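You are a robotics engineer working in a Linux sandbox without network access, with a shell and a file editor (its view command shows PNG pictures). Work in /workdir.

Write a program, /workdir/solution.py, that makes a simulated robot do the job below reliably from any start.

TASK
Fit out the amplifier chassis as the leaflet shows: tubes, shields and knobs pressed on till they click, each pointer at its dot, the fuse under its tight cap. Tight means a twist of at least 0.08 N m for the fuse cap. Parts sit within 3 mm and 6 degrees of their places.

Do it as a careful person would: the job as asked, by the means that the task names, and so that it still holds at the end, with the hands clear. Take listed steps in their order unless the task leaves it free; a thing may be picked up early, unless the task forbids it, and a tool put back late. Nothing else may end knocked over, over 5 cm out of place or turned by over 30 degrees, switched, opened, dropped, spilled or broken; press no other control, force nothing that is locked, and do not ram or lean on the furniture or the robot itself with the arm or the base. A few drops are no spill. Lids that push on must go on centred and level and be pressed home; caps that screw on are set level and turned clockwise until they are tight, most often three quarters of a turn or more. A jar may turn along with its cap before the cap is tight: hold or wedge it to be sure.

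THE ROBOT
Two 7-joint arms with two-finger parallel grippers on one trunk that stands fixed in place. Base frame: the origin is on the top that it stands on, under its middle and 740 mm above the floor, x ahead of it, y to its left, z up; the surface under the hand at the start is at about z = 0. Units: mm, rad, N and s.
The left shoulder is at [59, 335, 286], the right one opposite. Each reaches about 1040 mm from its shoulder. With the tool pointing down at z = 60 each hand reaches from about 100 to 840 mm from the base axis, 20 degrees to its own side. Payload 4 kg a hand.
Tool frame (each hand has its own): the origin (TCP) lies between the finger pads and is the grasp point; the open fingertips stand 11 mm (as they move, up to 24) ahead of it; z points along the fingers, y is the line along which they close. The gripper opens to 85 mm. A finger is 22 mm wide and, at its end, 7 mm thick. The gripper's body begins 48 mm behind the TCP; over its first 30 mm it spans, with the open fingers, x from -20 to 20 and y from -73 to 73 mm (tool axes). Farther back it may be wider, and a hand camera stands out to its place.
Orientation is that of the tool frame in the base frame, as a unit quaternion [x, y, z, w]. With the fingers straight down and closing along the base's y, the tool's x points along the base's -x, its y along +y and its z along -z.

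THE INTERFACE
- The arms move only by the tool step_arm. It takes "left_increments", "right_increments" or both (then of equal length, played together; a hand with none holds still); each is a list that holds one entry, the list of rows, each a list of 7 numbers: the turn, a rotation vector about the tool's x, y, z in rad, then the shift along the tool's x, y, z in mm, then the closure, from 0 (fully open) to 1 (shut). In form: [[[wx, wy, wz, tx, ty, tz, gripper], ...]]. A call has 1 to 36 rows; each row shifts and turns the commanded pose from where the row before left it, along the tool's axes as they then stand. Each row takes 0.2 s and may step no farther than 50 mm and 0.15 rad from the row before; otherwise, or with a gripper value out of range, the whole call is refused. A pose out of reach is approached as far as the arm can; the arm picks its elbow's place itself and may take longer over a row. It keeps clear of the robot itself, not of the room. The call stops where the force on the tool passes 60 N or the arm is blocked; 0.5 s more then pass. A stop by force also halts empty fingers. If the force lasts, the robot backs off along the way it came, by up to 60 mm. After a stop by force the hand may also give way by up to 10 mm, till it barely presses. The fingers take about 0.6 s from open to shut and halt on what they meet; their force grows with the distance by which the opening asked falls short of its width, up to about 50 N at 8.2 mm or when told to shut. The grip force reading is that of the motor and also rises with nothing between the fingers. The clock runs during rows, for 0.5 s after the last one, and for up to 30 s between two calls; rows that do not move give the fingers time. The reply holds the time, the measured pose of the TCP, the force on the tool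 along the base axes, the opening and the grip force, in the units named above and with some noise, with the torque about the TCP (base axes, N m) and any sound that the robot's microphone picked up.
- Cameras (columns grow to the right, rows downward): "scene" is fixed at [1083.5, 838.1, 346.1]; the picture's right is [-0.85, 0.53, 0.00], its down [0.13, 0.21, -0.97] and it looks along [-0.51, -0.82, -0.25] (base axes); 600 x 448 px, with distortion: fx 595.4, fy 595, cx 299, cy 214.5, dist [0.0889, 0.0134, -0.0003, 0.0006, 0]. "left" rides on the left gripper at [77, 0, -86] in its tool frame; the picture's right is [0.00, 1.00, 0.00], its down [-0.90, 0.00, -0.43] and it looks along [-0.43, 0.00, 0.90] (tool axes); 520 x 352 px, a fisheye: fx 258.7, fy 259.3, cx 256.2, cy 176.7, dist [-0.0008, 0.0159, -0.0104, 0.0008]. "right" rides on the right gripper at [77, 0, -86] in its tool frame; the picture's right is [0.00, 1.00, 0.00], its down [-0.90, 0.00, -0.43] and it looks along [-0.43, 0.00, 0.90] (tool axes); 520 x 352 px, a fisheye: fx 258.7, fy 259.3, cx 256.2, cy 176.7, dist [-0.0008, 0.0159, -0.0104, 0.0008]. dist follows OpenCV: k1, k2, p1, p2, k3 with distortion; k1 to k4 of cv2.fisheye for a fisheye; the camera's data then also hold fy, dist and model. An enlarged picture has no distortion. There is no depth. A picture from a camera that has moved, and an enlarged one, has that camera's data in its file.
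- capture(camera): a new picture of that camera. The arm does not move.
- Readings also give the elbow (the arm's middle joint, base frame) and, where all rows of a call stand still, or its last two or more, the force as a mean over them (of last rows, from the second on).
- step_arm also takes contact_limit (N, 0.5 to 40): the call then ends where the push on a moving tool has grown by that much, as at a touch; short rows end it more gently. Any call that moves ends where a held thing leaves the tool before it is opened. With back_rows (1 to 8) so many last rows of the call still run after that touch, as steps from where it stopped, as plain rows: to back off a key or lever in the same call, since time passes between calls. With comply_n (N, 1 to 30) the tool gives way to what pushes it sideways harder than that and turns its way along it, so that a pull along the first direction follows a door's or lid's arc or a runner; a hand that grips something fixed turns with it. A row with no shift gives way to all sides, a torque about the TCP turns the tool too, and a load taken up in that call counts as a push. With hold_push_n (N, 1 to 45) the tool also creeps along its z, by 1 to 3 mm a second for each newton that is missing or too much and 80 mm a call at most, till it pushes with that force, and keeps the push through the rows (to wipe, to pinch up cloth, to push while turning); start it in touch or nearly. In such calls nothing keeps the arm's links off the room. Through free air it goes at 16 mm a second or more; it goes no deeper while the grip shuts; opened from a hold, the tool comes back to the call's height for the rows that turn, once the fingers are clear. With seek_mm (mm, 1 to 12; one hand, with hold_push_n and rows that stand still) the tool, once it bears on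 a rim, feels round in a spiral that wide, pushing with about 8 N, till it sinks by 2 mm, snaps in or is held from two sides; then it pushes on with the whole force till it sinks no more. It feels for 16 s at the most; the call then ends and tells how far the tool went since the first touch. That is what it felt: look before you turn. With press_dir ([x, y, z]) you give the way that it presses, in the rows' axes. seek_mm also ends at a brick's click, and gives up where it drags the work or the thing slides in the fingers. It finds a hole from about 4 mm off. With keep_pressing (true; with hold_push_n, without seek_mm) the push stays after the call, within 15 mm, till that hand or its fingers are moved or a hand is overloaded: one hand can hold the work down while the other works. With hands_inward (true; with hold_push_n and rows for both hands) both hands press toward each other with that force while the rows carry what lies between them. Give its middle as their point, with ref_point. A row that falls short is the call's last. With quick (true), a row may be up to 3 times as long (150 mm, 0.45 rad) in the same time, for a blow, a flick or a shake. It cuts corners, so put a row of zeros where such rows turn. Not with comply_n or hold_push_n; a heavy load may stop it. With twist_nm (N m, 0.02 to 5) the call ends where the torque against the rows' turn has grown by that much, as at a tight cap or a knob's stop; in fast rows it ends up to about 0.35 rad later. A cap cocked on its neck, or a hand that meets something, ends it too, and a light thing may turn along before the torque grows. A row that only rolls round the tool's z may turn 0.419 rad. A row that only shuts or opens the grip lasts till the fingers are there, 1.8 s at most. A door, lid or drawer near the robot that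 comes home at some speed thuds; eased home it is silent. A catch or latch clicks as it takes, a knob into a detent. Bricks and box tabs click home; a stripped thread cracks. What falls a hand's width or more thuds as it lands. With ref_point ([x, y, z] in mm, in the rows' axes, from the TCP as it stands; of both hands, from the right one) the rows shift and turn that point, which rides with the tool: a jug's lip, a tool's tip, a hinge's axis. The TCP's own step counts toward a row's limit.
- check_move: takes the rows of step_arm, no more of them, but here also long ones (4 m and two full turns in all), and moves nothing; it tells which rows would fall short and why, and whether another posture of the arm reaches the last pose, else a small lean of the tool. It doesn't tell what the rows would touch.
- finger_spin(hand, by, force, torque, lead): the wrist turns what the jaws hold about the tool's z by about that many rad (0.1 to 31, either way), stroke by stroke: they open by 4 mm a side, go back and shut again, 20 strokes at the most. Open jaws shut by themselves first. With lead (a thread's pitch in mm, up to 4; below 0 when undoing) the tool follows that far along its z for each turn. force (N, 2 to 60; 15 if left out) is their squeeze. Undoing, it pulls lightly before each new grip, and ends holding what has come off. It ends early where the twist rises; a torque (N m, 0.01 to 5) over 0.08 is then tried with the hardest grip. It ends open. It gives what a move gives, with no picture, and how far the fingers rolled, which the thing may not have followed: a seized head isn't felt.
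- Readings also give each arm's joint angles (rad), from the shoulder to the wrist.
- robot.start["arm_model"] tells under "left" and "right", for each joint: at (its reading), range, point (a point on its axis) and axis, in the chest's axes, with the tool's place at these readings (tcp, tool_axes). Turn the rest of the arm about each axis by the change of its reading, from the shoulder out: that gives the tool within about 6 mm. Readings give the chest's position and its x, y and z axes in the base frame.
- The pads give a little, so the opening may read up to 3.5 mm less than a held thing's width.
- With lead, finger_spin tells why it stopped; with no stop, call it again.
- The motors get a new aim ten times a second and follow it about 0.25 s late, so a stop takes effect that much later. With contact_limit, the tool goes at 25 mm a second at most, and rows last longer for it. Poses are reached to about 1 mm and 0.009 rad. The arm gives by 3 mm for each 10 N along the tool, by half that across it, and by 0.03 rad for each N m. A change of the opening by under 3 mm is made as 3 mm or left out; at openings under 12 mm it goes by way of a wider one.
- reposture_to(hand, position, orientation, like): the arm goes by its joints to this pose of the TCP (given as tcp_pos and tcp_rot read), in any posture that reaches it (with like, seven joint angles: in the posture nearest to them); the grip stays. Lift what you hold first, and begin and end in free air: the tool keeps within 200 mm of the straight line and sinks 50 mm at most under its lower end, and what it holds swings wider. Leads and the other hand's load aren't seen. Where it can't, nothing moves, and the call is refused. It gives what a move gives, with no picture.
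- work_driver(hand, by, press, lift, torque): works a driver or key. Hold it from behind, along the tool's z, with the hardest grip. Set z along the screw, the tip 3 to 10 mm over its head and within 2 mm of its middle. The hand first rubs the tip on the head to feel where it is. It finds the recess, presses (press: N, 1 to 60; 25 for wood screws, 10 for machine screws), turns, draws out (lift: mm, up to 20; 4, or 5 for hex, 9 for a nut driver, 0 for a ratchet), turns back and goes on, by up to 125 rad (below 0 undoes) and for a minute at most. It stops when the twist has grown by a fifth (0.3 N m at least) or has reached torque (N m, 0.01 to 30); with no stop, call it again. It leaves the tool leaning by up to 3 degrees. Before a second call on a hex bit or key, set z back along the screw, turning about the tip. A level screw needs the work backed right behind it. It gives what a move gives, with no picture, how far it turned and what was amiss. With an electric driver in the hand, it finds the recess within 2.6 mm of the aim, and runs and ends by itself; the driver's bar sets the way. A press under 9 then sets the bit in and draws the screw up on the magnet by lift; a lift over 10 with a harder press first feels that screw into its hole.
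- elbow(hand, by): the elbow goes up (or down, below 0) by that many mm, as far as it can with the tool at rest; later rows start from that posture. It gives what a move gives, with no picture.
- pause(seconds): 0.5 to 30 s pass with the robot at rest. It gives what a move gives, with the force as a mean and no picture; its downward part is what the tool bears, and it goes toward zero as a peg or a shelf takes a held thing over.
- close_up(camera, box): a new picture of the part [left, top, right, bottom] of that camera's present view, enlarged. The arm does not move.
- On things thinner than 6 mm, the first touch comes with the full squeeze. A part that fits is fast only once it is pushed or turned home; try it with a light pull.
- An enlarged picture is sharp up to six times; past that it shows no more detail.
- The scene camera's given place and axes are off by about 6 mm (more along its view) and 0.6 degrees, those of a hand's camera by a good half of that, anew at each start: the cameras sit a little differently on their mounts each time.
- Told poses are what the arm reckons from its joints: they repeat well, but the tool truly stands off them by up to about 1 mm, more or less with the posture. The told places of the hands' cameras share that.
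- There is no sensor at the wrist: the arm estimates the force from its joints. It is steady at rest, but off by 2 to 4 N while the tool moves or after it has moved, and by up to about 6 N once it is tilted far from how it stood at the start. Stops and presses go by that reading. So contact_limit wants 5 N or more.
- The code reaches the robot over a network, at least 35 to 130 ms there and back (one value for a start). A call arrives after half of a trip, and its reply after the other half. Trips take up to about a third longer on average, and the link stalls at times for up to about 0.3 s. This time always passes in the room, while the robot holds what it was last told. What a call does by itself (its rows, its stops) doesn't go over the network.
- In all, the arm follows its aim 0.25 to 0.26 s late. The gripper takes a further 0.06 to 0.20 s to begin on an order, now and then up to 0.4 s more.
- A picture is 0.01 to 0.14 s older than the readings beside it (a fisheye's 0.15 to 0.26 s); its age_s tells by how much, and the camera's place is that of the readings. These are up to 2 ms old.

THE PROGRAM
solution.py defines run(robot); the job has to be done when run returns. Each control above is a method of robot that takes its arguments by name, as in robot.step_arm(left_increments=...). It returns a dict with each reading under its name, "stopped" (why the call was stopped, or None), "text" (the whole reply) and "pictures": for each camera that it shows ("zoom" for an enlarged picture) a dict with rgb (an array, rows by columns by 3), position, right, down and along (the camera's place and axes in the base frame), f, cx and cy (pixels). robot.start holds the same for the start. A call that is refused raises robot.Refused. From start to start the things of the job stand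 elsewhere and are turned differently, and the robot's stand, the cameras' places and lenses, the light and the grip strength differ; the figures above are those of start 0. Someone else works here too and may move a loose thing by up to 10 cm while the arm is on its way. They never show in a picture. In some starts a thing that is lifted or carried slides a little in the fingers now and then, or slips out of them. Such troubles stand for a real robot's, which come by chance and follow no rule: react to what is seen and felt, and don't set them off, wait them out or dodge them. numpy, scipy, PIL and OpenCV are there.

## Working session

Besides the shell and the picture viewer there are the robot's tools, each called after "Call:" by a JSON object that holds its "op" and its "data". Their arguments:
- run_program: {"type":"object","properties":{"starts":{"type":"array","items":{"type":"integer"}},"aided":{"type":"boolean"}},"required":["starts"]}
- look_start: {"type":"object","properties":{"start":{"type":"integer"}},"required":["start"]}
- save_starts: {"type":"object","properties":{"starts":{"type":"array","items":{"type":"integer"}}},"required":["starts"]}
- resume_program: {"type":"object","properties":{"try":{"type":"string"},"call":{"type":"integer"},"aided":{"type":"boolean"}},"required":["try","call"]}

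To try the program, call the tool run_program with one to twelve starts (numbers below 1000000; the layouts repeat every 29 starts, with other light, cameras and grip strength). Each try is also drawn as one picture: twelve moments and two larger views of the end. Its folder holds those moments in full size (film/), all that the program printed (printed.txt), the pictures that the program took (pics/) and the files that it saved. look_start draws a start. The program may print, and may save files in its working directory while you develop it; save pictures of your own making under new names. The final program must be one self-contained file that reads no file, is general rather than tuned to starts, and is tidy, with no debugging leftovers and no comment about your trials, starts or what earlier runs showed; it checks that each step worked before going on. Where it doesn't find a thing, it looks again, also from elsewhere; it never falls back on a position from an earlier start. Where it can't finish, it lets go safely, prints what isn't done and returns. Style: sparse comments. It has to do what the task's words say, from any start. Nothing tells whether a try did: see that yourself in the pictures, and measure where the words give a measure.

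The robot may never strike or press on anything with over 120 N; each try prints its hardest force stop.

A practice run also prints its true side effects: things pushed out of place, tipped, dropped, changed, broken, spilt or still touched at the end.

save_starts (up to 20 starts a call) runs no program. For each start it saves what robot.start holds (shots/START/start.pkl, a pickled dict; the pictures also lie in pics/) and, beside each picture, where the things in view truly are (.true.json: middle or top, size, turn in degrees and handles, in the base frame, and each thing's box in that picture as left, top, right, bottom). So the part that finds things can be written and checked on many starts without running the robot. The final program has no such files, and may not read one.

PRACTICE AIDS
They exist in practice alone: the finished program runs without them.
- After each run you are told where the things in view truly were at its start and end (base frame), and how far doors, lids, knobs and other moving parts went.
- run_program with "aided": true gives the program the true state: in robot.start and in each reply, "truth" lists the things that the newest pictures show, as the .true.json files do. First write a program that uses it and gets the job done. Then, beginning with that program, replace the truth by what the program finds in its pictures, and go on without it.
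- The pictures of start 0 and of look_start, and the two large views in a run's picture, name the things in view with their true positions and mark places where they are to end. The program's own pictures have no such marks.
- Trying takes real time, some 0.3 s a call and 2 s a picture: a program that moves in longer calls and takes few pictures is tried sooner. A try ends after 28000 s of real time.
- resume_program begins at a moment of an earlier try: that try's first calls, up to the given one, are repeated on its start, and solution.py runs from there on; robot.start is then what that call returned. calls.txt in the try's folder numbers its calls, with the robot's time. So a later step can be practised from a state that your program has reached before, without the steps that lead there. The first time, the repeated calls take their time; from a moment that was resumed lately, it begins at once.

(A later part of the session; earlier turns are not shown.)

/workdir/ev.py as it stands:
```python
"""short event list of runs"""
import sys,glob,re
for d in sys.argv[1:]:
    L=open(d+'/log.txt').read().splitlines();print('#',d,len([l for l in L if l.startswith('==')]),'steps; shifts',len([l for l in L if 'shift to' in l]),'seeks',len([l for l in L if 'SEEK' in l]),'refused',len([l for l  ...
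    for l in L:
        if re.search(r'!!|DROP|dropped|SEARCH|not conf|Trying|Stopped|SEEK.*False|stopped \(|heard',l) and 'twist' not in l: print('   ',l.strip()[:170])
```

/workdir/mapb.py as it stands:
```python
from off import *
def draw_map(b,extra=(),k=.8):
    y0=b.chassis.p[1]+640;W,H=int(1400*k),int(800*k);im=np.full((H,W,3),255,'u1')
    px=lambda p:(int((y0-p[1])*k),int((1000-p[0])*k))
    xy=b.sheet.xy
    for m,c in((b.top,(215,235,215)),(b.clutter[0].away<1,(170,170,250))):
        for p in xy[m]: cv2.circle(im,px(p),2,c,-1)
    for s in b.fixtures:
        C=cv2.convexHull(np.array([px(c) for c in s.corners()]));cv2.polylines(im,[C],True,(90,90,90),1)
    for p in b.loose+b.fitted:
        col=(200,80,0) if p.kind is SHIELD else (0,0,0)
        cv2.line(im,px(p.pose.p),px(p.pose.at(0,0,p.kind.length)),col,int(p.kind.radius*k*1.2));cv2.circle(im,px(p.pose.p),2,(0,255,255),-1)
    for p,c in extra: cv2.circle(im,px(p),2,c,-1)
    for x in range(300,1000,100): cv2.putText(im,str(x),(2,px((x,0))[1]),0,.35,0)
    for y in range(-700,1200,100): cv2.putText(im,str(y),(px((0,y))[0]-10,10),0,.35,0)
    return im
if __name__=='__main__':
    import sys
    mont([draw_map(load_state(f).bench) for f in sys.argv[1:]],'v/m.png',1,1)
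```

Call:
{"op": "run_program", "data": {"starts": [3,4,6,7,8,10,11,12], "aided": true}}

```text
start 3: the program ran to its end; ended at 1364 s after 783 calls; force stops 0; side effects: none; picture: runs/029_start3/film.png
truly, at the start (base frame, mm): amplifier chassis middle [575.0, 520.0, 58.0], turned 83.0 degrees; cartridge fuse middle [672.0, 244.0, 22.0], turned 90.0 degrees; rectifier tube middle [565.0, 215.0, 48.0], turned 90.0 degrees; power tube middle [510.0, 83.0, 16.0], turned -154.0 degrees; power tube middle [460.0, 262.0, 16.0], turned -74.0 degrees; preamp tube middle [602.0, 90.0, 11.0], turned -74.0 degrees; preamp tube middle [630.0, 215.0, 41.0], turned 90.0 degrees; preamp tube middle [630.0, 273.0, 41.0], turned 90.0 degrees; tube shield middle [650.0, 772.0, 32.0], turned 64.0 degrees; tube shield middle [408.0, 829.0, 15.0], turned -14.0 degrees; tube shield middle [498.0, 823.0, 15.0], turned 33.0 degrees; fuse cap middle [745.0, 834.0, 12.0], turned -33.0 degrees; red pointer knob middle [563.0, 850.0, 9.0], turned -33.0 degrees; black pointer knob middle [733.0, 695.0, 9.0], turned 27.0 degrees; black pointer knob middle [745.0, 893.0, 9.0], turned -171.0 degrees; cream pointer knob middle [570.0, 757.0, 9.0], turned 157.0 degrees
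truly, at the end (base frame, mm): amplifier chassis middle [575.0, 520.0, 58.0], turned 83.0 degrees; rectifier tube middle [513.0, 467.0, 95.0], turned 163.0 degrees; power tube middle [527.0, 586.0, 101.0], turned 94.0 degrees; power tube middle [520.0, 527.0, 101.0], turned 102.0 degrees; preamp tube middle [588.0, 610.0, 86.0], turned -56.0 degrees; preamp tube middle [581.0, 550.0, 86.0], turned 103.0 degrees; preamp tube middle [574.0, 490.0, 86.0], turned 93.0 degrees; tube shield middle [574.0, 490.0, 89.0], turned 29.0 degrees; tube shield middle [581.0, 550.0, 89.0], turned -86.0 degrees; tube shield middle [588.0, 610.0, 89.0], turned 100.0 degrees; fuse cap middle [573.0, 395.0, 81.0], turned 82.0 degrees; red pointer knob middle [623.0, 424.0, 67.0], turned 84.0 degrees; black pointer knob middle [637.0, 544.0, 67.0], turned 84.0 degrees; black pointer knob middle [630.0, 484.0, 67.0], turned 82.0 degrees; cream pointer knob middle [643.0, 603.0, 67.0], turned 83.0 degrees; amplifier leaflet middle [347.0, 570.0, 133.0], turned 90.0 degrees
All parts are fitted.

start 4: the program ran to its end; ended at 1145 s after 615 calls; force stops 0; side effects: none; picture: runs/029_start4/film.png
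truly, at the start (base frame, mm): amplifier chassis middle [700.0, 70.0, 58.0], turned 90.0 degrees; cartridge fuse middle [772.0, -206.0, 22.0], turned 90.0 degrees; rectifier tube middle [665.0, -235.0, 48.0], turned 90.0 degrees; power tube middle [669.0, -369.0, 16.0], turned -13.0 degrees; power tube middle [608.0, -169.0, 16.0], turned 18.0 degrees; preamp tube middle [730.0, -293.0, 41.0], turned 90.0 degrees; preamp tube middle [730.0, -235.0, 41.0], turned 90.0 degrees; preamp tube middle [703.0, -138.0, 11.0], turned 93.0 degrees; tube shield middle [749.0, 295.0, 15.0], turned -62.0 degrees; tube shield middle [572.0, 348.0, 32.0], turned 98.0 degrees; tube shield middle [530.0, 451.0, 32.0], turned 55.0 degrees; fuse cap middle [819.0, 324.0, 12.0], turned 71.0 degrees; red pointer knob middle [695.0, 379.0, 9.0], turned 114.0 degrees; black pointer knob middle [830.0, 274.0, 9.0], turned 82.0 degrees; black pointer knob middle [753.0, 370.0, 9.0], turned -163.0 degrees; cream pointer knob middle [647.0, 295.0, 9.0], turned -117.0 degrees
truly, at the end (base frame, mm): amplifier chassis middle [700.0, 70.0, 58.0], turned 90.0 degrees; cartridge fuse middle [772.0, -206.0, 22.0], turned 90.0 degrees; rectifier tube middle [644.0, 10.0, 95.0], turned 120.0 degrees; power tube middle [644.0, 70.0, 101.0], turned -81.0 degrees; power tube middle [644.0, 130.0, 101.0], turned 89.0 degrees; preamp tube middle [702.0, 40.0, 86.0], turned 60.0 degrees; preamp tube middle [702.0, 100.0, 86.0], turned 50.0 degrees; preamp tube middle [393.0, 300.0, 11.0], turned 172.0 degrees; tube shield middle [749.0, 295.0, 15.0], turned -62.0 degrees; tube shield middle [572.0, 348.0, 32.0], turned 98.0 degrees; tube shield middle [530.0, 451.0, 32.0], turned 55.0 degrees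; fuse cap middle [819.0, 324.0, 12.0], turned 71.0 degrees; red pointer knob middle [695.0, 379.0, 9.0], turned 114.0 degrees; black pointer knob middle [830.0, 274.0, 9.0], turned 82.0 degrees; black pointer knob middle [753.0, 370.0, 9.0], turned -163.0 degrees; cream pointer knob middle [647.0, 295.0, 9.0], turned -117.0 degrees
Trying again: a power tube is not where it was.
Trying again: the fingers met something over the preamp tube.
Trying again: the fingers shut to 0.0 mm on the preamp tube.
Trying again: the fingers met something over the preamp tube.
Trying again: the fingers shut to 0.0 mm on the preamp tube.
Trying again: the fingers met something over the preamp tube.
Trying again: the fingers shut to 0.0 mm on the preamp tube.
Trying again: the fingers shut to 0.0 mm on the preamp tube.
Trying again: the fingers met something over the preamp tube.
Trying again: the fingers met something over the preamp tube.
Trying again: the fingers shut to 0.0 mm on the preamp tube.
Trying again: the arm was held up on its way.
Stopped: the preamp tube could not be fitted. Not done: preamp tube, tube shield, tube shield, tube shield, fu

start 6: the program ran to its end; ended at 1472 s after 873 calls; force stops 1, the hardest at 60 N; side effects: none; picture: runs/029_start6/film.png
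truly, at the start (base frame, mm): amplifier chassis middle [646.0, 416.0, 58.0], turned 90.0 degrees; rectifier tube middle [640.0, 116.0, 48.0], turned 88.0 degrees; power tube middle [564.0, -25.0, 16.0], turned -114.0 degrees; power tube middle [565.0, 157.0, 16.0], turned 7.0 degrees; preamp tube middle [688.0, -39.0, 11.0], turned -120.0 degrees; preamp tube middle [705.0, 115.0, 41.0], turned 88.0 degrees; preamp tube middle [706.0, 173.0, 41.0], turned 88.0 degrees; tube shield middle [572.0, 651.0, 15.0], turned 4.0 degrees; tube shield middle [465.0, 735.0, 15.0], turned 39.0 degrees; tube shield middle [639.0, 766.0, 15.0], turned -173.0 degrees; fuse cap middle [764.0, 803.0, 12.0], turned 80.0 degrees; red pointer knob middle [723.0, 728.0, 9.0], turned -5.0 degrees; black pointer knob middle [774.0, 529.0, 9.0], turned -102.0 degrees; black pointer knob middle [549.0, 725.0, 9.0], turned -108.0 degrees; cream pointer knob middle [626.0, 707.0, 9.0], turned 73.0 degrees; amplifier leaflet middle [407.0, 370.0, 133.0], turned 87.0 degrees
truly, at the end (base frame, mm): amplifier chassis middle [646.0, 416.0, 58.0], turned 90.0 degrees; rectifier tube middle [590.0, 356.0, 95.0], turned 170.0 degrees; power tube middle [590.0, 476.0, 101.0], turned 80.0 degrees; power tube middle [590.0, 416.0, 101.0], turned 79.0 degrees; tube shield middle [649.0, 506.0, 89.0], turned -55.0 degrees; tube shield middle [648.0, 446.0, 89.0], turned -85.0 degrees; tube shield middle [648.0, 386.0, 89.0], turned -69.0 degrees; fuse cap middle [658.0, 291.0, 82.0], turned 33.0 degrees; red pointer knob middle [704.0, 326.0, 67.0], turned 90.0 degrees; black pointer knob middle [704.0, 446.0, 67.0], turned 91.0 degrees; black pointer knob middle [704.0, 386.0, 67.0], turned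 91.0 degrees; cream pointer knob middle [705.0, 506.0, 67.0], turned 90.0 degrees; amplifier leaflet middle [407.0, 370.0, 133.0], turned 87.0 degrees; splash cymbal middle [205.0, 440.0, 54.0], turned -90.0 degrees; magnet block middle [265.0, -605.0, 8.0], turned -90.0 degrees; cymbal rest middle [205.0, 440.0, 35.0], turned -90.0 degrees
Trying again: no black knob could be taken.
Trying again: no black knob could be taken.
All parts are fitted.

start 7: the program ran to its end; ended at 1252 s after 614 calls; force stops 0; side effects: pu cover on the floor; pu cover was pushed out of place; pu cover was dropped, not set down; picture: runs/029_start7/film.png
truly, at the start (base frame, mm): amplifier chassis middle [745.0, 72.0, 58.0], turned 89.0 degrees; rectifier tube middle [599.0, -290.0, 16.0], turned -51.0 degrees; power tube middle [634.0, -353.0, 16.0], turned 31.0 degrees; power tube middle [603.0, -176.0, 16.0], turned -38.0 degrees; preamp tube middle [700.0, -387.0, 11.0], turned 101.0 degrees; preamp tube middle [763.0, -243.0, 41.0], turned 83.0 degrees; preamp tube middle [770.0, -185.0, 41.0], turned 83.0 degrees; tube shield middle [593.0, 354.0, 15.0], turned 32.0 degrees; tube shield middle [455.0, 386.0, 15.0], turned -176.0 degrees; tube shield middle [522.0, 407.0, 15.0], turned 84.0 degrees; fuse cap middle [794.0, 374.0, 12.0], turned 106.0 degrees; red pointer knob middle [725.0, 360.0, 9.0], turned 111.0 degrees; black pointer knob middle [740.0, 294.0, 9.0], turned 52.0 degrees; black pointer knob middle [697.0, 431.0, 9.0], turned 148.0 degrees; cream pointer knob middle [610.0, 297.0, 9.0], turned -99.0 degrees; amplifier leaflet middle [448.0, 96.0, 133.0], turned 91.0 degrees
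truly, at the end (base frame, mm): amplifier chassis middle [745.0, 72.0, 58.0], turned 89.0 degrees; cartridge fuse middle [808.0, -219.0, 22.0], turned 83.0 degrees; rectifier tube middle [688.0, 14.0, 95.0], turned 80.0 degrees; power tube middle [689.0, 74.0, 101.0], turned 149.0 degrees; power tube middle [691.0, 134.0, 101.0], turned 80.0 degrees; preamp tube middle [700.0, -387.0, 11.0], turned 101.0 degrees; preamp tube middle [748.0, 102.0, 86.0], turned 28.0 degrees; preamp tube middle [747.0, 42.0, 86.0], turned 108.0 degrees; tube shield middle [593.0, 354.0, 15.0], turned 32.0 degrees; tube shield middle [455.0, 386.0, 15.0], turned -176.0 degrees; tube shield middle [522.0, 407.0, 15.0], turned 84.0 degrees; fuse cap middle [794.0, 374.0, 12.0], turned 106.0 degrees; red pointer knob middle [725.0, 360.0, 9.0], turned 111.0 degrees; black pointer knob middle [740.0, 294.0, 9.0], turned 52.0 degrees; black pointer knob middle [717.0, 447.0, 9.0], turned -178.0 degrees; cream pointer knob middle [610.0, 297.0, 9.0], turned -99.0 degrees
Trying again: a power tube is not where it was.
Trying again: the power tube has been moved.
Trying again: a power tube is not where it was.
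Trying again: the fingers met something over the preamp tube.
Trying again: the fingers met something over the preamp tube.
Trying again: the fingers shut to 0.0 mm on the preamp tube.
Trying again: the fingers met something over the preamp tube.
Trying again: the fingers met something over the preamp tube.
Trying again: the fingers met something over the preamp tube.
Trying again: the fingers met something over the preamp tube.
Trying again: the fingers shut to 24.3 mm on the preamp tube.
Trying again: the fingers shut to 0.0 mm on the preamp tube.
Trying again: a preamp tube is not where it was.
Trying again: a preamp tube is not where it was.
Stopped: the preamp tube could not be fitted. Not done: preamp tube, tube shield, tube shield, tube shield, fu

start 8: the program ran to its end; ended at 1166 s after 625 calls; force stops 0; side effects: none; picture: runs/029_start8/film.png
truly, at the start (base frame, mm): amplifier chassis middle [643.0, 419.0, 58.0], turned 90.0 degrees; cartridge fuse middle [722.0, 144.0, 22.0], turned 90.0 degrees; rectifier tube middle [516.0, 96.0, 17.0], turned 89.0 degrees; power tube middle [572.0, -5.0, 16.0], turned -35.0 degrees; power tube middle [564.0, 182.0, 16.0], turned 14.0 degrees; preamp tube middle [640.0, -9.0, 11.0], turned 77.0 degrees; preamp tube middle [680.0, 56.0, 41.0], turned -91.0 degrees; tube shield middle [606.0, 668.0, 15.0], turned 81.0 degrees; tube shield middle [509.0, 714.0, 15.0], turned 170.0 degrees; tube shield middle [446.0, 788.0, 15.0], turned -26.0 degrees; fuse cap middle [754.0, 782.0, 12.0], turned -105.0 degrees; red pointer knob middle [702.0, 722.0, 9.0], turned 111.0 degrees; black pointer knob middle [796.0, 697.0, 9.0], turned -78.0 degrees; black pointer knob middle [611.0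, 783.0, 9.0], turned 65.0 degrees; cream pointer knob middle [544.0, 661.0, 9.0], turned 81.0 degrees; amplifier leaflet middle [396.0, 470.0, 133.0], turned 90.0 degrees
truly, at the end (base frame, mm): amplifier chassis middle [643.0, 419.0, 58.0], turned 90.0 degrees; rectifier tube middle [587.0, 360.0, 95.0], turned -166.0 degrees; power tube middle [587.0, 480.0, 101.0], turned 105.0 degrees; power tube middle [587.0, 420.0, 101.0], turned 79.0 degrees; preamp tube middle [645.0, 449.0, 86.0], turned -70.0 degrees; preamp tube middle [645.0, 389.0, 86.0], turned -50.0 degrees; preamp tube middle [645.0, 509.0, 86.0], turned -85.0 degrees; tube shield middle [645.0, 509.0, 89.0], turned -81.0 degrees; tube shield middle [645.0, 449.0, 89.0], turned -85.0 degrees; tube shield middle [645.0, 389.0, 89.0], turned -44.0 degrees; fuse cap middle [655.0, 299.0, 85.0], turned 128.0 degrees; red pointer knob middle [702.0, 722.0, 9.0], turned 111.0 degrees; black pointer knob middle [796.0, 697.0, 9.0], turned -78.0 degrees; black pointer knob middle [611.0, 783.0, 9.0], turned 65.0 degrees; cream pointer knob middle [544.0, 661.0, 9.0], turned 81.0 degrees; amplifier leaflet middle [396.0, 470.0, 133.0], turned 90.0 degrees
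Trying again: the tube shield has been moved.
Trying again: a tube shield is not where it was.
Trying again: the arm was held up on its way.
Stopped: the fingers met something over the fuse cap. Not done: fuse cap, red knob, black knob, black knob, cr

start 10: the program ran to its end; ended at 1367 s after 802 calls; force stops 0; side effects: none; picture: runs/029_start10/film.png
truly, at the start (base frame, mm): amplifier chassis middle [616.0, 24.0, 58.0], turned 88.0 degrees; cartridge fuse middle [740.0, -264.0, 22.0], turned 91.0 degrees; rectifier tube middle [634.0, -295.0, 48.0], turned 91.0 degrees; power tube middle [635.0, -353.0, 54.0], turned 91.0 degrees; power tube middle [560.0, -217.0, 16.0], turned 2.0 degrees; preamp tube middle [693.0, -435.0, 11.0], turned -129.0 degrees; preamp tube middle [699.0, -293.0, 41.0], turned 91.0 degrees; preamp tube middle [698.0, -235.0, 41.0], turned 91.0 degrees; tube shield middle [534.0, 272.0, 15.0], turned 105.0 degrees; tube shield middle [569.0, 350.0, 15.0], turned 124.0 degrees; tube shield middle [456.0, 360.0, 15.0], turned -81.0 degrees; fuse cap middle [682.0, 386.0, 12.0], turned 24.0 degrees; red pointer knob middle [691.0, 324.0, 9.0], turned 132.0 degrees; black pointer knob middle [798.0, 228.0, 9.0], turned -31.0 degrees; black pointer knob middle [754.0, 309.0, 9.0], turned 26.0 degrees; cream pointer knob middle [617.0, 277.0, 9.0], turned 66.0 degrees
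truly, at the end (base frame, mm): amplifier chassis middle [616.0, 24.0, 58.0], turned 88.0 degrees; rectifier tube middle [558.0, -34.0, 95.0], turned 89.0 degrees; power tube middle [560.0, 26.0, 101.0], turned 128.0 degrees; power tube middle [562.0, 86.0, 101.0], turned -79.0 degrees; preamp tube middle [621.0, 114.0, 86.0], turned -82.0 degrees; preamp tube middle [617.0, -6.0, 86.0], turned 115.0 degrees; preamp tube middle [619.0, 54.0, 86.0], turned 78.0 degrees; tube shield middle [619.0, 54.0, 89.0], turned 58.0 degrees; tube shield middle [617.0, -6.0, 89.0], turned 58.0 degrees; tube shield middle [621.0, 114.0, 89.0], turned 107.0 degrees; fuse cap middle [624.0, -101.0, 81.0], turned -43.0 degrees; red pointer knob middle [671.0, -67.0, 67.0], turned 89.0 degrees; black pointer knob middle [675.0, 53.0, 67.0], turned 88.0 degrees; black pointer knob middle [673.0, -7.0, 67.0], turned 89.0 degrees; cream pointer knob middle [677.0, 113.0, 67.0], turned 88.0 degrees; pickup leaflet middle [424.0, -480.0, 133.0], turned -90.0 degrees
Trying again: the fingers met something over the power tube.
All parts are fitted.

start 11: the program crashed; ended at 1135 s after 598 calls; force stops 1, the hardest at 60 N; side effects: pu cover was pushed out of place; picture: runs/029_start11/film.png
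truly, at the start (base frame, mm): amplifier chassis middle [700.0, 70.0, 58.0], turned 90.0 degrees; cartridge fuse middle [772.0, -206.0, 22.0], turned 90.0 degrees; rectifier tube middle [601.0, -268.0, 16.0], turned -103.0 degrees; power tube middle [688.0, -393.0, 16.0], turned -113.0 degrees; power tube middle [559.0, -196.0, 16.0], turned -88.0 degrees; preamp tube middle [709.0, -340.0, 11.0], turned -157.0 degrees; preamp tube middle [730.0, -235.0, 41.0], turned 90.0 degrees; preamp tube middle [746.0, -135.0, 11.0], turned -178.0 degrees; tube shield middle [636.0, 344.0, 15.0], turned 39.0 degrees; tube shield middle [509.0, 369.0, 15.0], turned -171.0 degrees; tube shield middle [505.0, 448.0, 15.0], turned 161.0 degrees; fuse cap middle [780.0, 346.0, 12.0], turned 137.0 degrees; red pointer knob middle [778.0, 402.0, 9.0], turned 159.0 degrees; black pointer knob middle [843.0, 222.0, 9.0], turned 70.0 degrees; black pointer knob middle [734.0, 449.0, 9.0], turned -90.0 degrees; cream pointer knob middle [707.0, 320.0, 9.0], turned 156.0 degrees
truly, at the end (base frame, mm): amplifier chassis middle [700.0, 70.0, 58.0], turned 90.0 degrees; cartridge fuse middle [772.0, -206.0, 22.0], turned 90.0 degrees; rectifier tube middle [644.0, 10.0, 95.0], turned 113.0 degrees; power tube middle [644.0, 130.0, 101.0], turned 180.0 degrees; power tube middle [644.0, 70.0, 101.0], turned -83.0 degrees; preamp tube middle [709.0, -340.0, 11.0], turned -157.0 degrees; preamp tube middle [702.0, 40.0, 86.0], turned 120.0 degrees; preamp tube middle [746.0, -135.0, 11.0], turned -178.0 degrees; tube shield middle [636.0, 344.0, 15.0], turned 39.0 degrees; tube shield middle [509.0, 369.0, 15.0], turned -171.0 degrees; tube shield middle [505.0, 448.0, 15.0], turned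 161.0 degrees; fuse cap middle [780.0, 346.0, 12.0], turned 137.0 degrees; red pointer knob middle [778.0, 402.0, 9.0], turned 159.0 degrees; black pointer knob middle [843.0, 222.0, 9.0], turned 70.0 degrees; black pointer knob middle [734.0, 449.0, 9.0], turned -90.0 degrees; cream pointer knob middle [707.0, 320.0, 9.0], turned 156.0 degrees
Trying again: a power tube is not where it was.
Trying again: the power tube has been moved.
Trying again: the power tube has been moved.
Trying again: the fingers shut to 0.0 mm on the preamp tube.
Trying again: the preamp tube has been moved.
Trying again: the fingers met something over the preamp tube.
Trying again: the fingers met something over the preamp tube.
Trying again: the fingers met something over the preamp tube.
Trying again: the fingers met something over the preamp tube.
Trying again: the fingers shut to 0.0 mm on the preamp tube.
Trying again: the fingers met something over the preamp tube.
Trying again: the fingers shut to 0.0 mm on the preamp tube.
Trying again: the fingers shut to 0.0 mm on the preamp tube.
Trying again: the fingers met something over the preamp tube.
Trying again: the fingers met something over the preamp tube.
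Trying again: the fingers shut to 0.0 mm on the preamp tube.
Stopped: the preamp tube could not be fitted. Not done: preamp tube, preamp tube, tube shield, tube shield, tu
Traceback (most recent call last):
  File "solution.py", line 1797, in run
    fitter.park(arm)
    ~~~~~~~~~~~^^^^^
  File "solution.py", line 1447, in park
    arm.travel(Pose(vec(330, 520 * side, 420), lean(30 * side, 10)), self.solids())
    ~~~~~~~~~~^^^^^^^^^^^^^^^^^^^^^^^^^^^^^^^^^^^^^^^^^^^^^^^^^^^^^^^^^^^^^^^^^^^^^
  File "solution.py", line 403, in travel
    self.swing(*leg, goal if leg[1] is route[-1] else None)
    ~~~~~~~~~~^^^^^^^^^^^^^^^^^^^^^^^^^^^^^^^^^^^^^^^^^^^^^
  File "solution.py", line 411, in swing
    return self.reposture(goal or way[-1], b)
           ~~~~~~~~~~~~~~^^^^^^^^^^^^^^^^^^^^
  File "solution.py", line 423, in reposture
    raise Trouble('the arm was held up on its way')
<run_path>.Trouble: the arm was held up on its way

start 12: the program ran to its end; ended at 1510 s after 861 calls; force stops 0; side effects: none; picture: runs/029_start12/film.png
truly, at the start (base frame, mm): amplifier chassis middle [697.0, 13.0, 58.0], turned 98.0 degrees; rectifier tube middle [559.0, -313.0, 16.0], turned 75.0 degrees; power tube middle [657.0, -419.0, 16.0], turned -115.0 degrees; power tube middle [499.0, -224.0, 16.0], turned -105.0 degrees; preamp tube middle [689.0, -339.0, 41.0], turned 90.0 degrees; preamp tube middle [688.0, -281.0, 41.0], turned 90.0 degrees; preamp tube middle [688.0, -223.0, 41.0], turned 90.0 degrees; tube shield middle [570.0, 259.0, 15.0], turned -71.0 degrees; tube shield middle [588.0, 387.0, 15.0], turned 1.0 degrees; tube shield middle [398.0, 402.0, 15.0], turned -132.0 degrees; fuse cap middle [756.0, 406.0, 12.0], turned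 175.0 degrees; red pointer knob middle [548.0, 329.0, 9.0], turned 111.0 degrees; black pointer knob middle [750.0, 248.0, 9.0], turned -78.0 degrees; black pointer knob middle [646.0, 328.0, 9.0], turned 119.0 degrees; cream pointer knob middle [641.0, 247.0, 9.0], turned 62.0 degrees; amplifier leaflet middle [399.0, 80.0, 133.0], turned 91.0 degrees
truly, at the end (base frame, mm): amplifier chassis middle [697.0, 13.0, 58.0], turned 98.0 degrees; rectifier tube middle [650.0, -55.0, 95.0], turned 127.0 degrees; power tube middle [633.0, 64.0, 101.0], turned 97.0 degrees; power tube middle [642.0, 5.0, 101.0], turned 128.0 degrees; preamp tube middle [703.0, -17.0, 86.0], turned 98.0 degrees; preamp tube middle [695.0, 43.0, 86.0], turned 65.0 degrees; preamp tube middle [686.0, 102.0, 86.0], turned 48.0 degrees; tube shield middle [703.0, -17.0, 89.0], turned 66.0 degrees; tube shield middle [686.0, 102.0, 89.0], turned 117.0 degrees; tube shield middle [695.0, 43.0, 89.0], turned -136.0 degrees; fuse cap middle [726.0, -110.0, 83.0], turned -29.0 degrees; red pointer knob middle [767.0, -68.0, 67.0], turned 97.0 degrees; black pointer knob middle [750.0, 50.0, 67.0], turned 98.0 degrees; black pointer knob middle [759.0, -9.0, 67.0], turned 99.0 degrees; cream pointer knob middle [742.0, 110.0, 67.0], turned 98.0 degrees; pickup leaflet middle [424.0, -480.0, 133.0], turned -90.0 degrees
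Trying again: the power tube has been moved.
Trying again: reposture_to was refused: it found no way there; nothing moved.
All parts are fitted.
```

```bash
cd /workdir
python3 ev.py runs/029_start{3,6,8,10,12} | cut -c1-190; for s in 4 7 11; do echo "## $s"; grep -E "shift|seat|not conf|DROP" runs/029_start$s/log.txt | cut -c1-150 | head -22; done
```

```text
# runs/029_start3 15 steps; shifts 6 seeks 6 refused 1 strokes 1088 ['== cream knob call 748 cpu 69']
# runs/029_start6 15 steps; shifts 6 seeks 5 refused 2 strokes 645 ['== cream knob call 835 cpu 101']
    [held] tube shield [ 0.3 -0.1  4.6] tilt 3 / 0.2 yaw 0 !!
    SEARCH 697 93
    Trying again: no black knob could be taken.
    SEARCH 738 111
    Trying again: no black knob could be taken.
    [held] black knob [ 0.9 -0.  -0.7] tilt 5 / 0.3 yaw 15 !!
# runs/029_start8 11 steps; shifts 7 seeks 5 refused 1 strokes 0 ['== fuse cap call 591 cpu 97']
    [pick] rectifier tube [-4.   3.5  0.5] tilt 90 / 92.0 yaw 0 !!
    [held] rectifier tube [-3.8  4.  -0. ] tilt 91 / 92.1 yaw 0 !!
    [pick] rectifier tube [-3.5  0.7 -0.5] tilt 93 / 92.0 yaw 0 !!
    [pick] power tube [-4.   0.2 -0.5] tilt 92 / 92.0 yaw 0 !!
    [held] power tube [-0.3 -0.3  3.9] tilt 3 / 0.2 yaw 0 !!
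    [held] preamp tube [-1.   0.5 -4. ] tilt 90 / 89.9 yaw 0 !!
    [pick] tube shield [ 70.  -27.5   0. ] tilt 90 / 90.0 yaw 0 !!
    Trying again: the tube shield has been moved.
    not confirmed tube shield [449. 793.  15.] 0.84 view 64 []
    Trying again: a tube shield is not where it was.
    call 380 ['stopped (left hand): the held thing left the tool; the commanded pose ']
    Trying again: the arm was held up on its way.
    DROP 380 tube shield from [520. 766.  15.] at [449. 775.  84.] seats False
    dropped now [([414.0, 738.0, 15.0], 90)]
    [held] tube shield [-0.2 -1.6  4.3] tilt 0 / 0.2 yaw 0 !!
    [held] fuse cap [-1.4  4.3  3.4] tilt 6 / 0.3 yaw 0 !!
    Stopped: the fingers met something over the fuse cap. Not done: fuse cap, red knob, black knob, black knob, cream knob.
# runs/029_start10 15 steps; shifts 5 seeks 3 refused 2 strokes 1075 ['== cream knob call 764 cpu 71']
    Trying again: the fingers met something over the power tube.
    [held] power tube [-4.3  1.5 -0.6] tilt 92 / 91.9 yaw 0 !!
# runs/029_start12 15 steps; shifts 7 seeks 6 refused 7 strokes 500 ['== cream knob call 819 cpu 94']
    [pick] rectifier tube [ 0.   4.6 -0.5] tilt 93 / 92.0 yaw 0 !!
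    [held] rectifier tube [-1.   4.6 -0.4] tilt 93 / 91.9 yaw 0 !!
    Trying again: the power tube has been moved.
    [pick] power tube [ 0.5  3.9 -0.5] tilt 92 / 92.0 yaw 0 !!
    [held] power tube [-0.1 -0.7  3.5] tilt 1 / 0.3 yaw 0 !!
    Trying again: reposture_to was refused: it found no way there; nothing moved.
    SEEK 616 5 False
    [held] black knob [-0.8 -0.   1.6] tilt 4 / 0.1 yaw 0 !!
## 4
  100 rectifier tube right seat [ 664. -236.   48.]  cost 8 score 0.55
   not confirmed power tube [ 308. -452.   16.] 0.55 view 38 [('preamp tube', array([ 316., -454.,   11.]), np.float64(0.6)), ('preamp tube', array([ 
  149 power tube right shift to [450. 375.] [ 668. -369.   16.] L cost 23 score 0.49
  175 power tube right seat [417. 348.  16.] L cost 11 score 0.57
  215 power tube right shift to [384. 280.] [ 608. -172.   16.] L cost 35 score 0.54
  243 power tube left seat [393. 326.  16.] L cost 11 score 0.53
  274 preamp tube right seat [ 729. -294.   40.]  cost 9 score 0.68
  305 preamp tube right seat [ 729. -236.   40.]  cost 10 score 0.69
  339 preamp tube right shift to [430. 347.] [ 301. -455.   11.] L cost 44 score 0.65
  351 preamp tube left shift to [435. 296.] [ 300. -452.   11.] L cost 54 score 0.64
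  378 preamp tube right shift to [430. 347.] [ 302. -456.   11.] L cost 46 score 0.65
  390 preamp tube left shift to [435. 296.] [ 300. -454.   11.] L cost 49 score 0.64
  417 preamp tube right shift to [435. 296.] [ 306. -460.   11.] L cost 46 score 0.66
  429 preamp tube left shift to [411. 272.] [ 320. -456.   11.] L cost 40 score 0.58
  462 preamp tube left shift to [435. 296.] [ 294. -465.   11.] L cost 49 score 0.59
  489 preamp tube right shift to [430. 347.] [ 306. -471.   11.] L cost 44 score 0.53
  501 preamp tube right shift to [411. 296.] [ 305. -473.   11.] L cost 47 score 0.57
  513 preamp tube left shift to [411. 272.] [ 292. -466.   11.] L cost 43 score 0.61
  540 preamp tube left shift to [845. 377.] [ 312. -473.   11.] L cost 51 score 0.57
  585 preamp tube right shift to [387. 272.] [ 702. -137.   11.] L cost 49 score 0.7
## 7
  100 rectifier tube right shift to [577. 185.] [ 601. -289.   16.] L cost 26 score 0.49
  128 rectifier tube left seat [586. 224.  16.] L cost 11 score 0.63
   not confirmed power tube [ 296. -212.   16.] 0.46 view 41 []
  197 power tube right shift to [ 600. -445.] [ 632. -351.   16.] L cost 23 score 0.6
  223 power tube right seat [ 611. -400.   16.] L cost 10 score 0.57
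  234 power tube right seat [ 610. -401.   16.] L cost 10 score 0.57
   not confirmed power tube [ 302. -470.   16.] 0.55 view 56 [('preamp tube', array([ 306., -462.,   11.]), np.float64(0.6))]
  288 power tube right shift to [ 616. -277.] [ 604. -175.   16.] L cost 20 score 0.56
  315 power tube left seat [ 609. -235.   16.] L cost 11 score 0.62
  356 preamp tube right seat [ 770. -185.   40.]  cost 11 score 0.67
  387 preamp tube right seat [ 763. -243.   40.]  cost 15 score 0.65
  416 preamp tube right shift to [ 613. -309.] [ 319. -459.   11.] L cost 37 score 0.56
  428 preamp tube right shift to [ 613. -309.] [ 318. -458.   11.] L cost 39 score 0.57
  440 preamp tube left shift to [ 613. -261.] [ 317. -459.   11.] L cost 40 score 0.57
  467 preamp tube right shift to [ 613. -285.] [ 281. -456.   11.] L cost 35 score 0.59
  479 preamp tube right shift to [ 613. -285.] [ 290. -464.   11.] L cost 35 score 0.59
  491 preamp tube right shift to [ 613. -261.] [ 290. -466.   11.] L cost 35 score 0.56
  503 preamp tube left shift to [677. 397.] [ 288. -463.   11.] L cost 47 score 0.56
  531 preamp tube left shift to [653. 421.] [662. 396.  11.] L cost 30 score 0.66
  543 preamp tube left shift to [397. 387.] [650. 407.  11.] L cost 42 score 0.61
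  563 preamp tube left shift to [653. 421.] [689. 416.  11.] L cost 40 score 0.65
   not confirmed preamp tube [689. 416.  11.] 0.65 view 106 [('black knob', array([715., 446.,   9.]), np.float64(0.7))]
## 11
  100 rectifier tube left shift to [577. 377.] [ 601. -269.   16.] L cost 32 score 0.59
  127 rectifier tube left seat [588. 412.  16.] L cost 10 score 0.62
   not confirmed power tube [ 310. -451.   16.] 0.58 view 41 [('preamp tube', array([ 302., -455.,   11.]), np.float64(0.62)), ('preamp tube', array([
  174 power tube left shift to [721. 399.] [ 560. -198.   16.] L cost 23 score 0.63
  195 power tube left shift to [721. 399.] [ 560. -198.   16.] L cost 23 score 0.64
  216 power tube left shift to [721. 399.] [ 561. -198.   16.] L cost 23 score 0.64
  246 power tube left seat [681. 417.  16.] L cost 10 score 0.66
  285 power tube right shift to [ 600. -445.] [ 688. -397.   16.] L cost 47 score 0.56
  309 power tube right seat [ 610. -401.   16.] L cost 15 score 0.59
  338 preamp tube left shift to [442. 400.] [ 297. -227.   11.] L cost 29 score 0.47
  365 preamp tube right seat [ 730. -237.   41.]  cost 9 score 0.68
  397 preamp tube left seat [ 305. -498.   11.] L cost 24 score 0.61
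  416 preamp tube right shift to [395. 397.] [ 305. -462.   11.] L cost 35 score 0.57
  428 preamp tube right shift to [ 622. -594.] [ 300. -455.   11.] L cost 42 score 0.64
  440 preamp tube right shift to [ 486. -176.] [ 301. -455.   11.] L cost 43 score 0.64
  452 preamp tube right shift to [ 594. -425.] [ 300. -455.   11.] L cost 47 score 0.65
  464 preamp tube left shift to [742. 343.] [ 300. -455.   11.] L cost 48 score 0.65
  491 preamp tube right shift to [ 594. -401.] [ 311. -469.   11.] L cost 41 score 0.56
  503 preamp tube left shift to [742. 343.] [ 302. -457.   11.] L cost 46 score 0.63
  530 preamp tube left seat [ 302. -463.   11.] L cost 20 score 0.61
  557 preamp tube right shift to [ 627. -405.] [ 308. -461.   11.] L cost 39 score 0.58
  569 preamp tube right shift to [ 594. -401.] [ 306. -457.   11.] L cost 43 score 0.55
```

```bash
cd /workdir && for s in 6 12 10; do echo "## $s"; sed -n '/== fuse cap/,/== red/p' runs/029_start$s/log.txt | cut -c1-130 | grep -v "^  call"; done; echo; tail -9 runs/029_start8/log.txt | cut -c1-150; grep -h -B2 -A1 "60 N\|force on" runs/029_start{6,11}/moves.txt | cut -c1-260 | head -12
```

```text
## 6
== fuse cap call 533 cpu 67
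  539 fuse cap left seat [764. 804.  12.]  cost 18 score 0.66
   [pick] fuse cap [ 0.5 -1.2  0. ] tilt 0 / 0.0 yaw 0 
   [held] fuse cap [ 0.1  0.4 -0.4] tilt 1 / 0.2 yaw 0 
   SEEK 559 5 True
   release off [-0.2 -1.2  0.3]
   stroke 90 True [-0.02 -0.22 -0.16] [(84.0, -134.0)]
   stroke 37 False [ 0.13  0.15 -0.05] [(84.0, -170.0)]
   stroke 90 True [ 0.17 -0.12 -0.17] [(84.0, 100.0)]
   stroke 90 True [ 0.01  0.15 -0.25] [(83.0, 9.0)]
   stroke 90 True [ 0.09  0.27 -0.16] [(83.0, -80.0)]
   stroke 90 True [ 0.    0.03 -0.19] [(83.0, -170.0)]
   stroke 90 True [-0.21  0.29 -0.11] [(83.0, 100.0)]
   stroke 14 False [-0.15  0.04 -0.22] [(83.0, 86.0)]
   stroke 54 False [ 0.08  0.06 -0.2 ] [(82.0, 33.0)]
== red knob call 633 cpu 69
## 12
== fuse cap call 590 cpu 84
  598 fuse cap left seat [754. 405.  12.]  cost 15 score 0.75
   [pick] fuse cap [1.5 0.6 0. ] tilt 0 / 0.0 yaw 0 
   [held] fuse cap [ 0.7 -0.5  0.4] tilt 0 / 0.1 yaw 0 
   SEEK 616 5 False
   SEEK 620 7 True
   release off [-0.5  0.8  0.3]
   stroke 37 False [-0.04 -0.17  0.03] [(84.0, 79.0)]
   stroke 90 True [ 0.18 -0.11 -0.04] [(84.0, -13.0)]
   stroke 90 True [-0.05  0.11  0.06] [(84.0, -103.0)]
   stroke 90 True [ 0.18 -0.21  0.06] [(83.0, 165.0)]
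   stroke 90 True [-0.17 -0.12 -0.12] [(83.0, 75.0)]
   stroke 52 False [-0.01 -0.23  0.04] [(83.0, 22.0)]
   stroke 51 False [-0.01 -0.07  0.05] [(83.0, -29.0)]
== red knob call 688 cpu 86
## 10
== fuse cap call 510 cpu 60
  518 fuse cap left seat [684. 385.  12.]  cost 12 score 0.65
   [pick] fuse cap [-1.5  0.6  0. ] tilt 0 / 0.0 yaw 0 
   [held] fuse cap [-1.   0.1 -0.5] tilt 0 / 0.1 yaw 0 
   release off [ 1.1 -0.6  0.3]
   stroke 90 True [ 0.01 -0.29  0.22] [(84.0, -139.0)]
   stroke 90 True [ 0.02 -0.23  0.1 ] [(84.0, 129.0)]
   stroke 90 True [ 0.03 -0.33  0.18] [(83.0, 37.0)]
   stroke 90 True [ 0.27 -0.28  0.1 ] [(83.0, -54.0)]
   stroke 90 True [ 0.02 -0.2   0.23] [(83.0, -145.0)]
   stroke 90 True [-0.05 -0.02  0.15] [(83.0, 125.0)]
   stroke 90 True [ 0.06 -0.18  0.19] [(82.0, 35.0)]
   stroke 90 True [ 0.11 -0.32  0.08] [(82.0, -55.0)]
   stroke 90 True [-0.06 -0.3   0.14] [(82.0, -145.0)]
   stroke 90 True [-0.01 -0.2   0.1 ] [(82.0, 125.0)]
   stroke 90 True [-0.21 -0.17  0.2 ] [(81.0, 34.0)]
   stroke 82 False [ 0.21 -0.15  0.03] [(81.0, -46.0)]
   stroke 3 False [ 0.04 -0.21 -0.05] [(81.0, -43.0)]
== red knob call 645 cpu 62

   [pick] fuse [-1.9  1.2  0. ] tilt 0 / 0.0 yaw 0 
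   [held] fuse [-2.   0.6 -0.3] tilt 1 / 0.1 yaw 0 
   release off [ 0.1  0.  -2.3]
== fuse cap call 591 cpu 97
  597 fuse cap left seat [756. 783.  12.]  cost 18 score 0.75
   [pick] fuse cap [-1.5 -1.   0. ] tilt 0 / 0.0 yaw 0 
   [held] fuse cap [-1.4  4.3  3.4] tilt 6 / 0.3 yaw 0 !!
   release off [ 0.5 -0.6  0.3]
Stopped: the fingers met something over the fuse cap. Not done: fuse cap, red knob, black knob, black knob, cream knob.
93 step l 151.4 [590.6, 356.4, 131.7] e [0.5, -0.5, 0.2] F [-0.5, 0.9, -0.9] Mz 0.25 gap 28.8 q [-0.0, 0.7, 0.0, 1.5, -0.0, 1.0, -1.1]  
94 step l 152.4 [590.3, 357.4, 131.6] e [0.4, -0.1, 0.2] F [-0.8, 0.1, -0.1] Mz 0.33 gap 28.8 q [-0.0, 0.7, 0.0, 1.5, -0.0, 1.0, -1.1]  
95 step l 154.8 [590.5, 357.3, 118.7] e [0.6, -0.2, 3.8] F [-0.3, 2.3, 1.2] Mz 0.34 gap 28.8 q [-0.0, 0.7, 0.0, 1.5, -0.0, 1.0, -1.1]  ["stopped in row 8 (left hand): the force on the tool changed by as much as was asked; the commanded pose now lies on the row
96 step l 156.0 [590.7, 357.2, 118.5] e [0.2, -0.1, 4.3] F [-2.4, 2.1, 7.7] Mz 0.33 gap 28.8 q [-0.0, 0.7, 0.0, 1.5, -0.0, 1.0, -1.1]  
--
310 step l 522.1 [474.9, 643.3, 80.9] e [0.4, 0.3, -0.2] F [-0.5, -0.1, 1.3] Mz 0.09 gap 21.3 q [-0.7, 0.9, -0.0, 1.3, -0.1, 1.1, 1.1]  
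311 step l 523.5 [474.8, 643.1, 40.3] e [0.3, 0.1, -0.8] F [-1.2, 0.3, 0.2] Mz 0.04 gap 21.3 q [-0.7, 0.9, -0.0, 1.4, -0.1, 1.1, 1.1]  
312 step l 525.6 [475.1, 643.4, 33.1] e [0.6, 0.4, 5.0] F [-0.1, -0.9, -0.5] Mz -0.05 gap 21.3 q [-0.7, 0.9, -0.0, 1.4, -0.1, 1.0, 1.1]  ["stopped in row 7 (left hand): the force on the tool changed by as much as was asked; the commanded pose now lies on the r
313 step l 526.6 [475.2, 643.5, 33.1] e [0.1, 0.1, 0.0] F [-0.1, -0.8, -0.3] Mz -0.04 gap 21.3 q [-0.7, 0.9, -0.0, 1.4, -0.1, 1.1, 1.1]  
--
375 step l 638.2 [652.8, 375.7, 116.1] e [0.4, 0.8, -0.3] F [-2.5, 0.8, -0.2] Mz 0.16 gap 30.0 q [0.2, 1.1, -0.0, 0.9, 0.5, 1.5, 0.9]  
376 step l 639.2 [652.5, 375.7, 117.3] e [0.6, 0.5, 0.3] F [-2.5, 1.2, 0.0] Mz 0.17 gap 30.0 q [0.2, 1.1, -0.0, 0.9, 0.5, 1.5, 0.9]  
```

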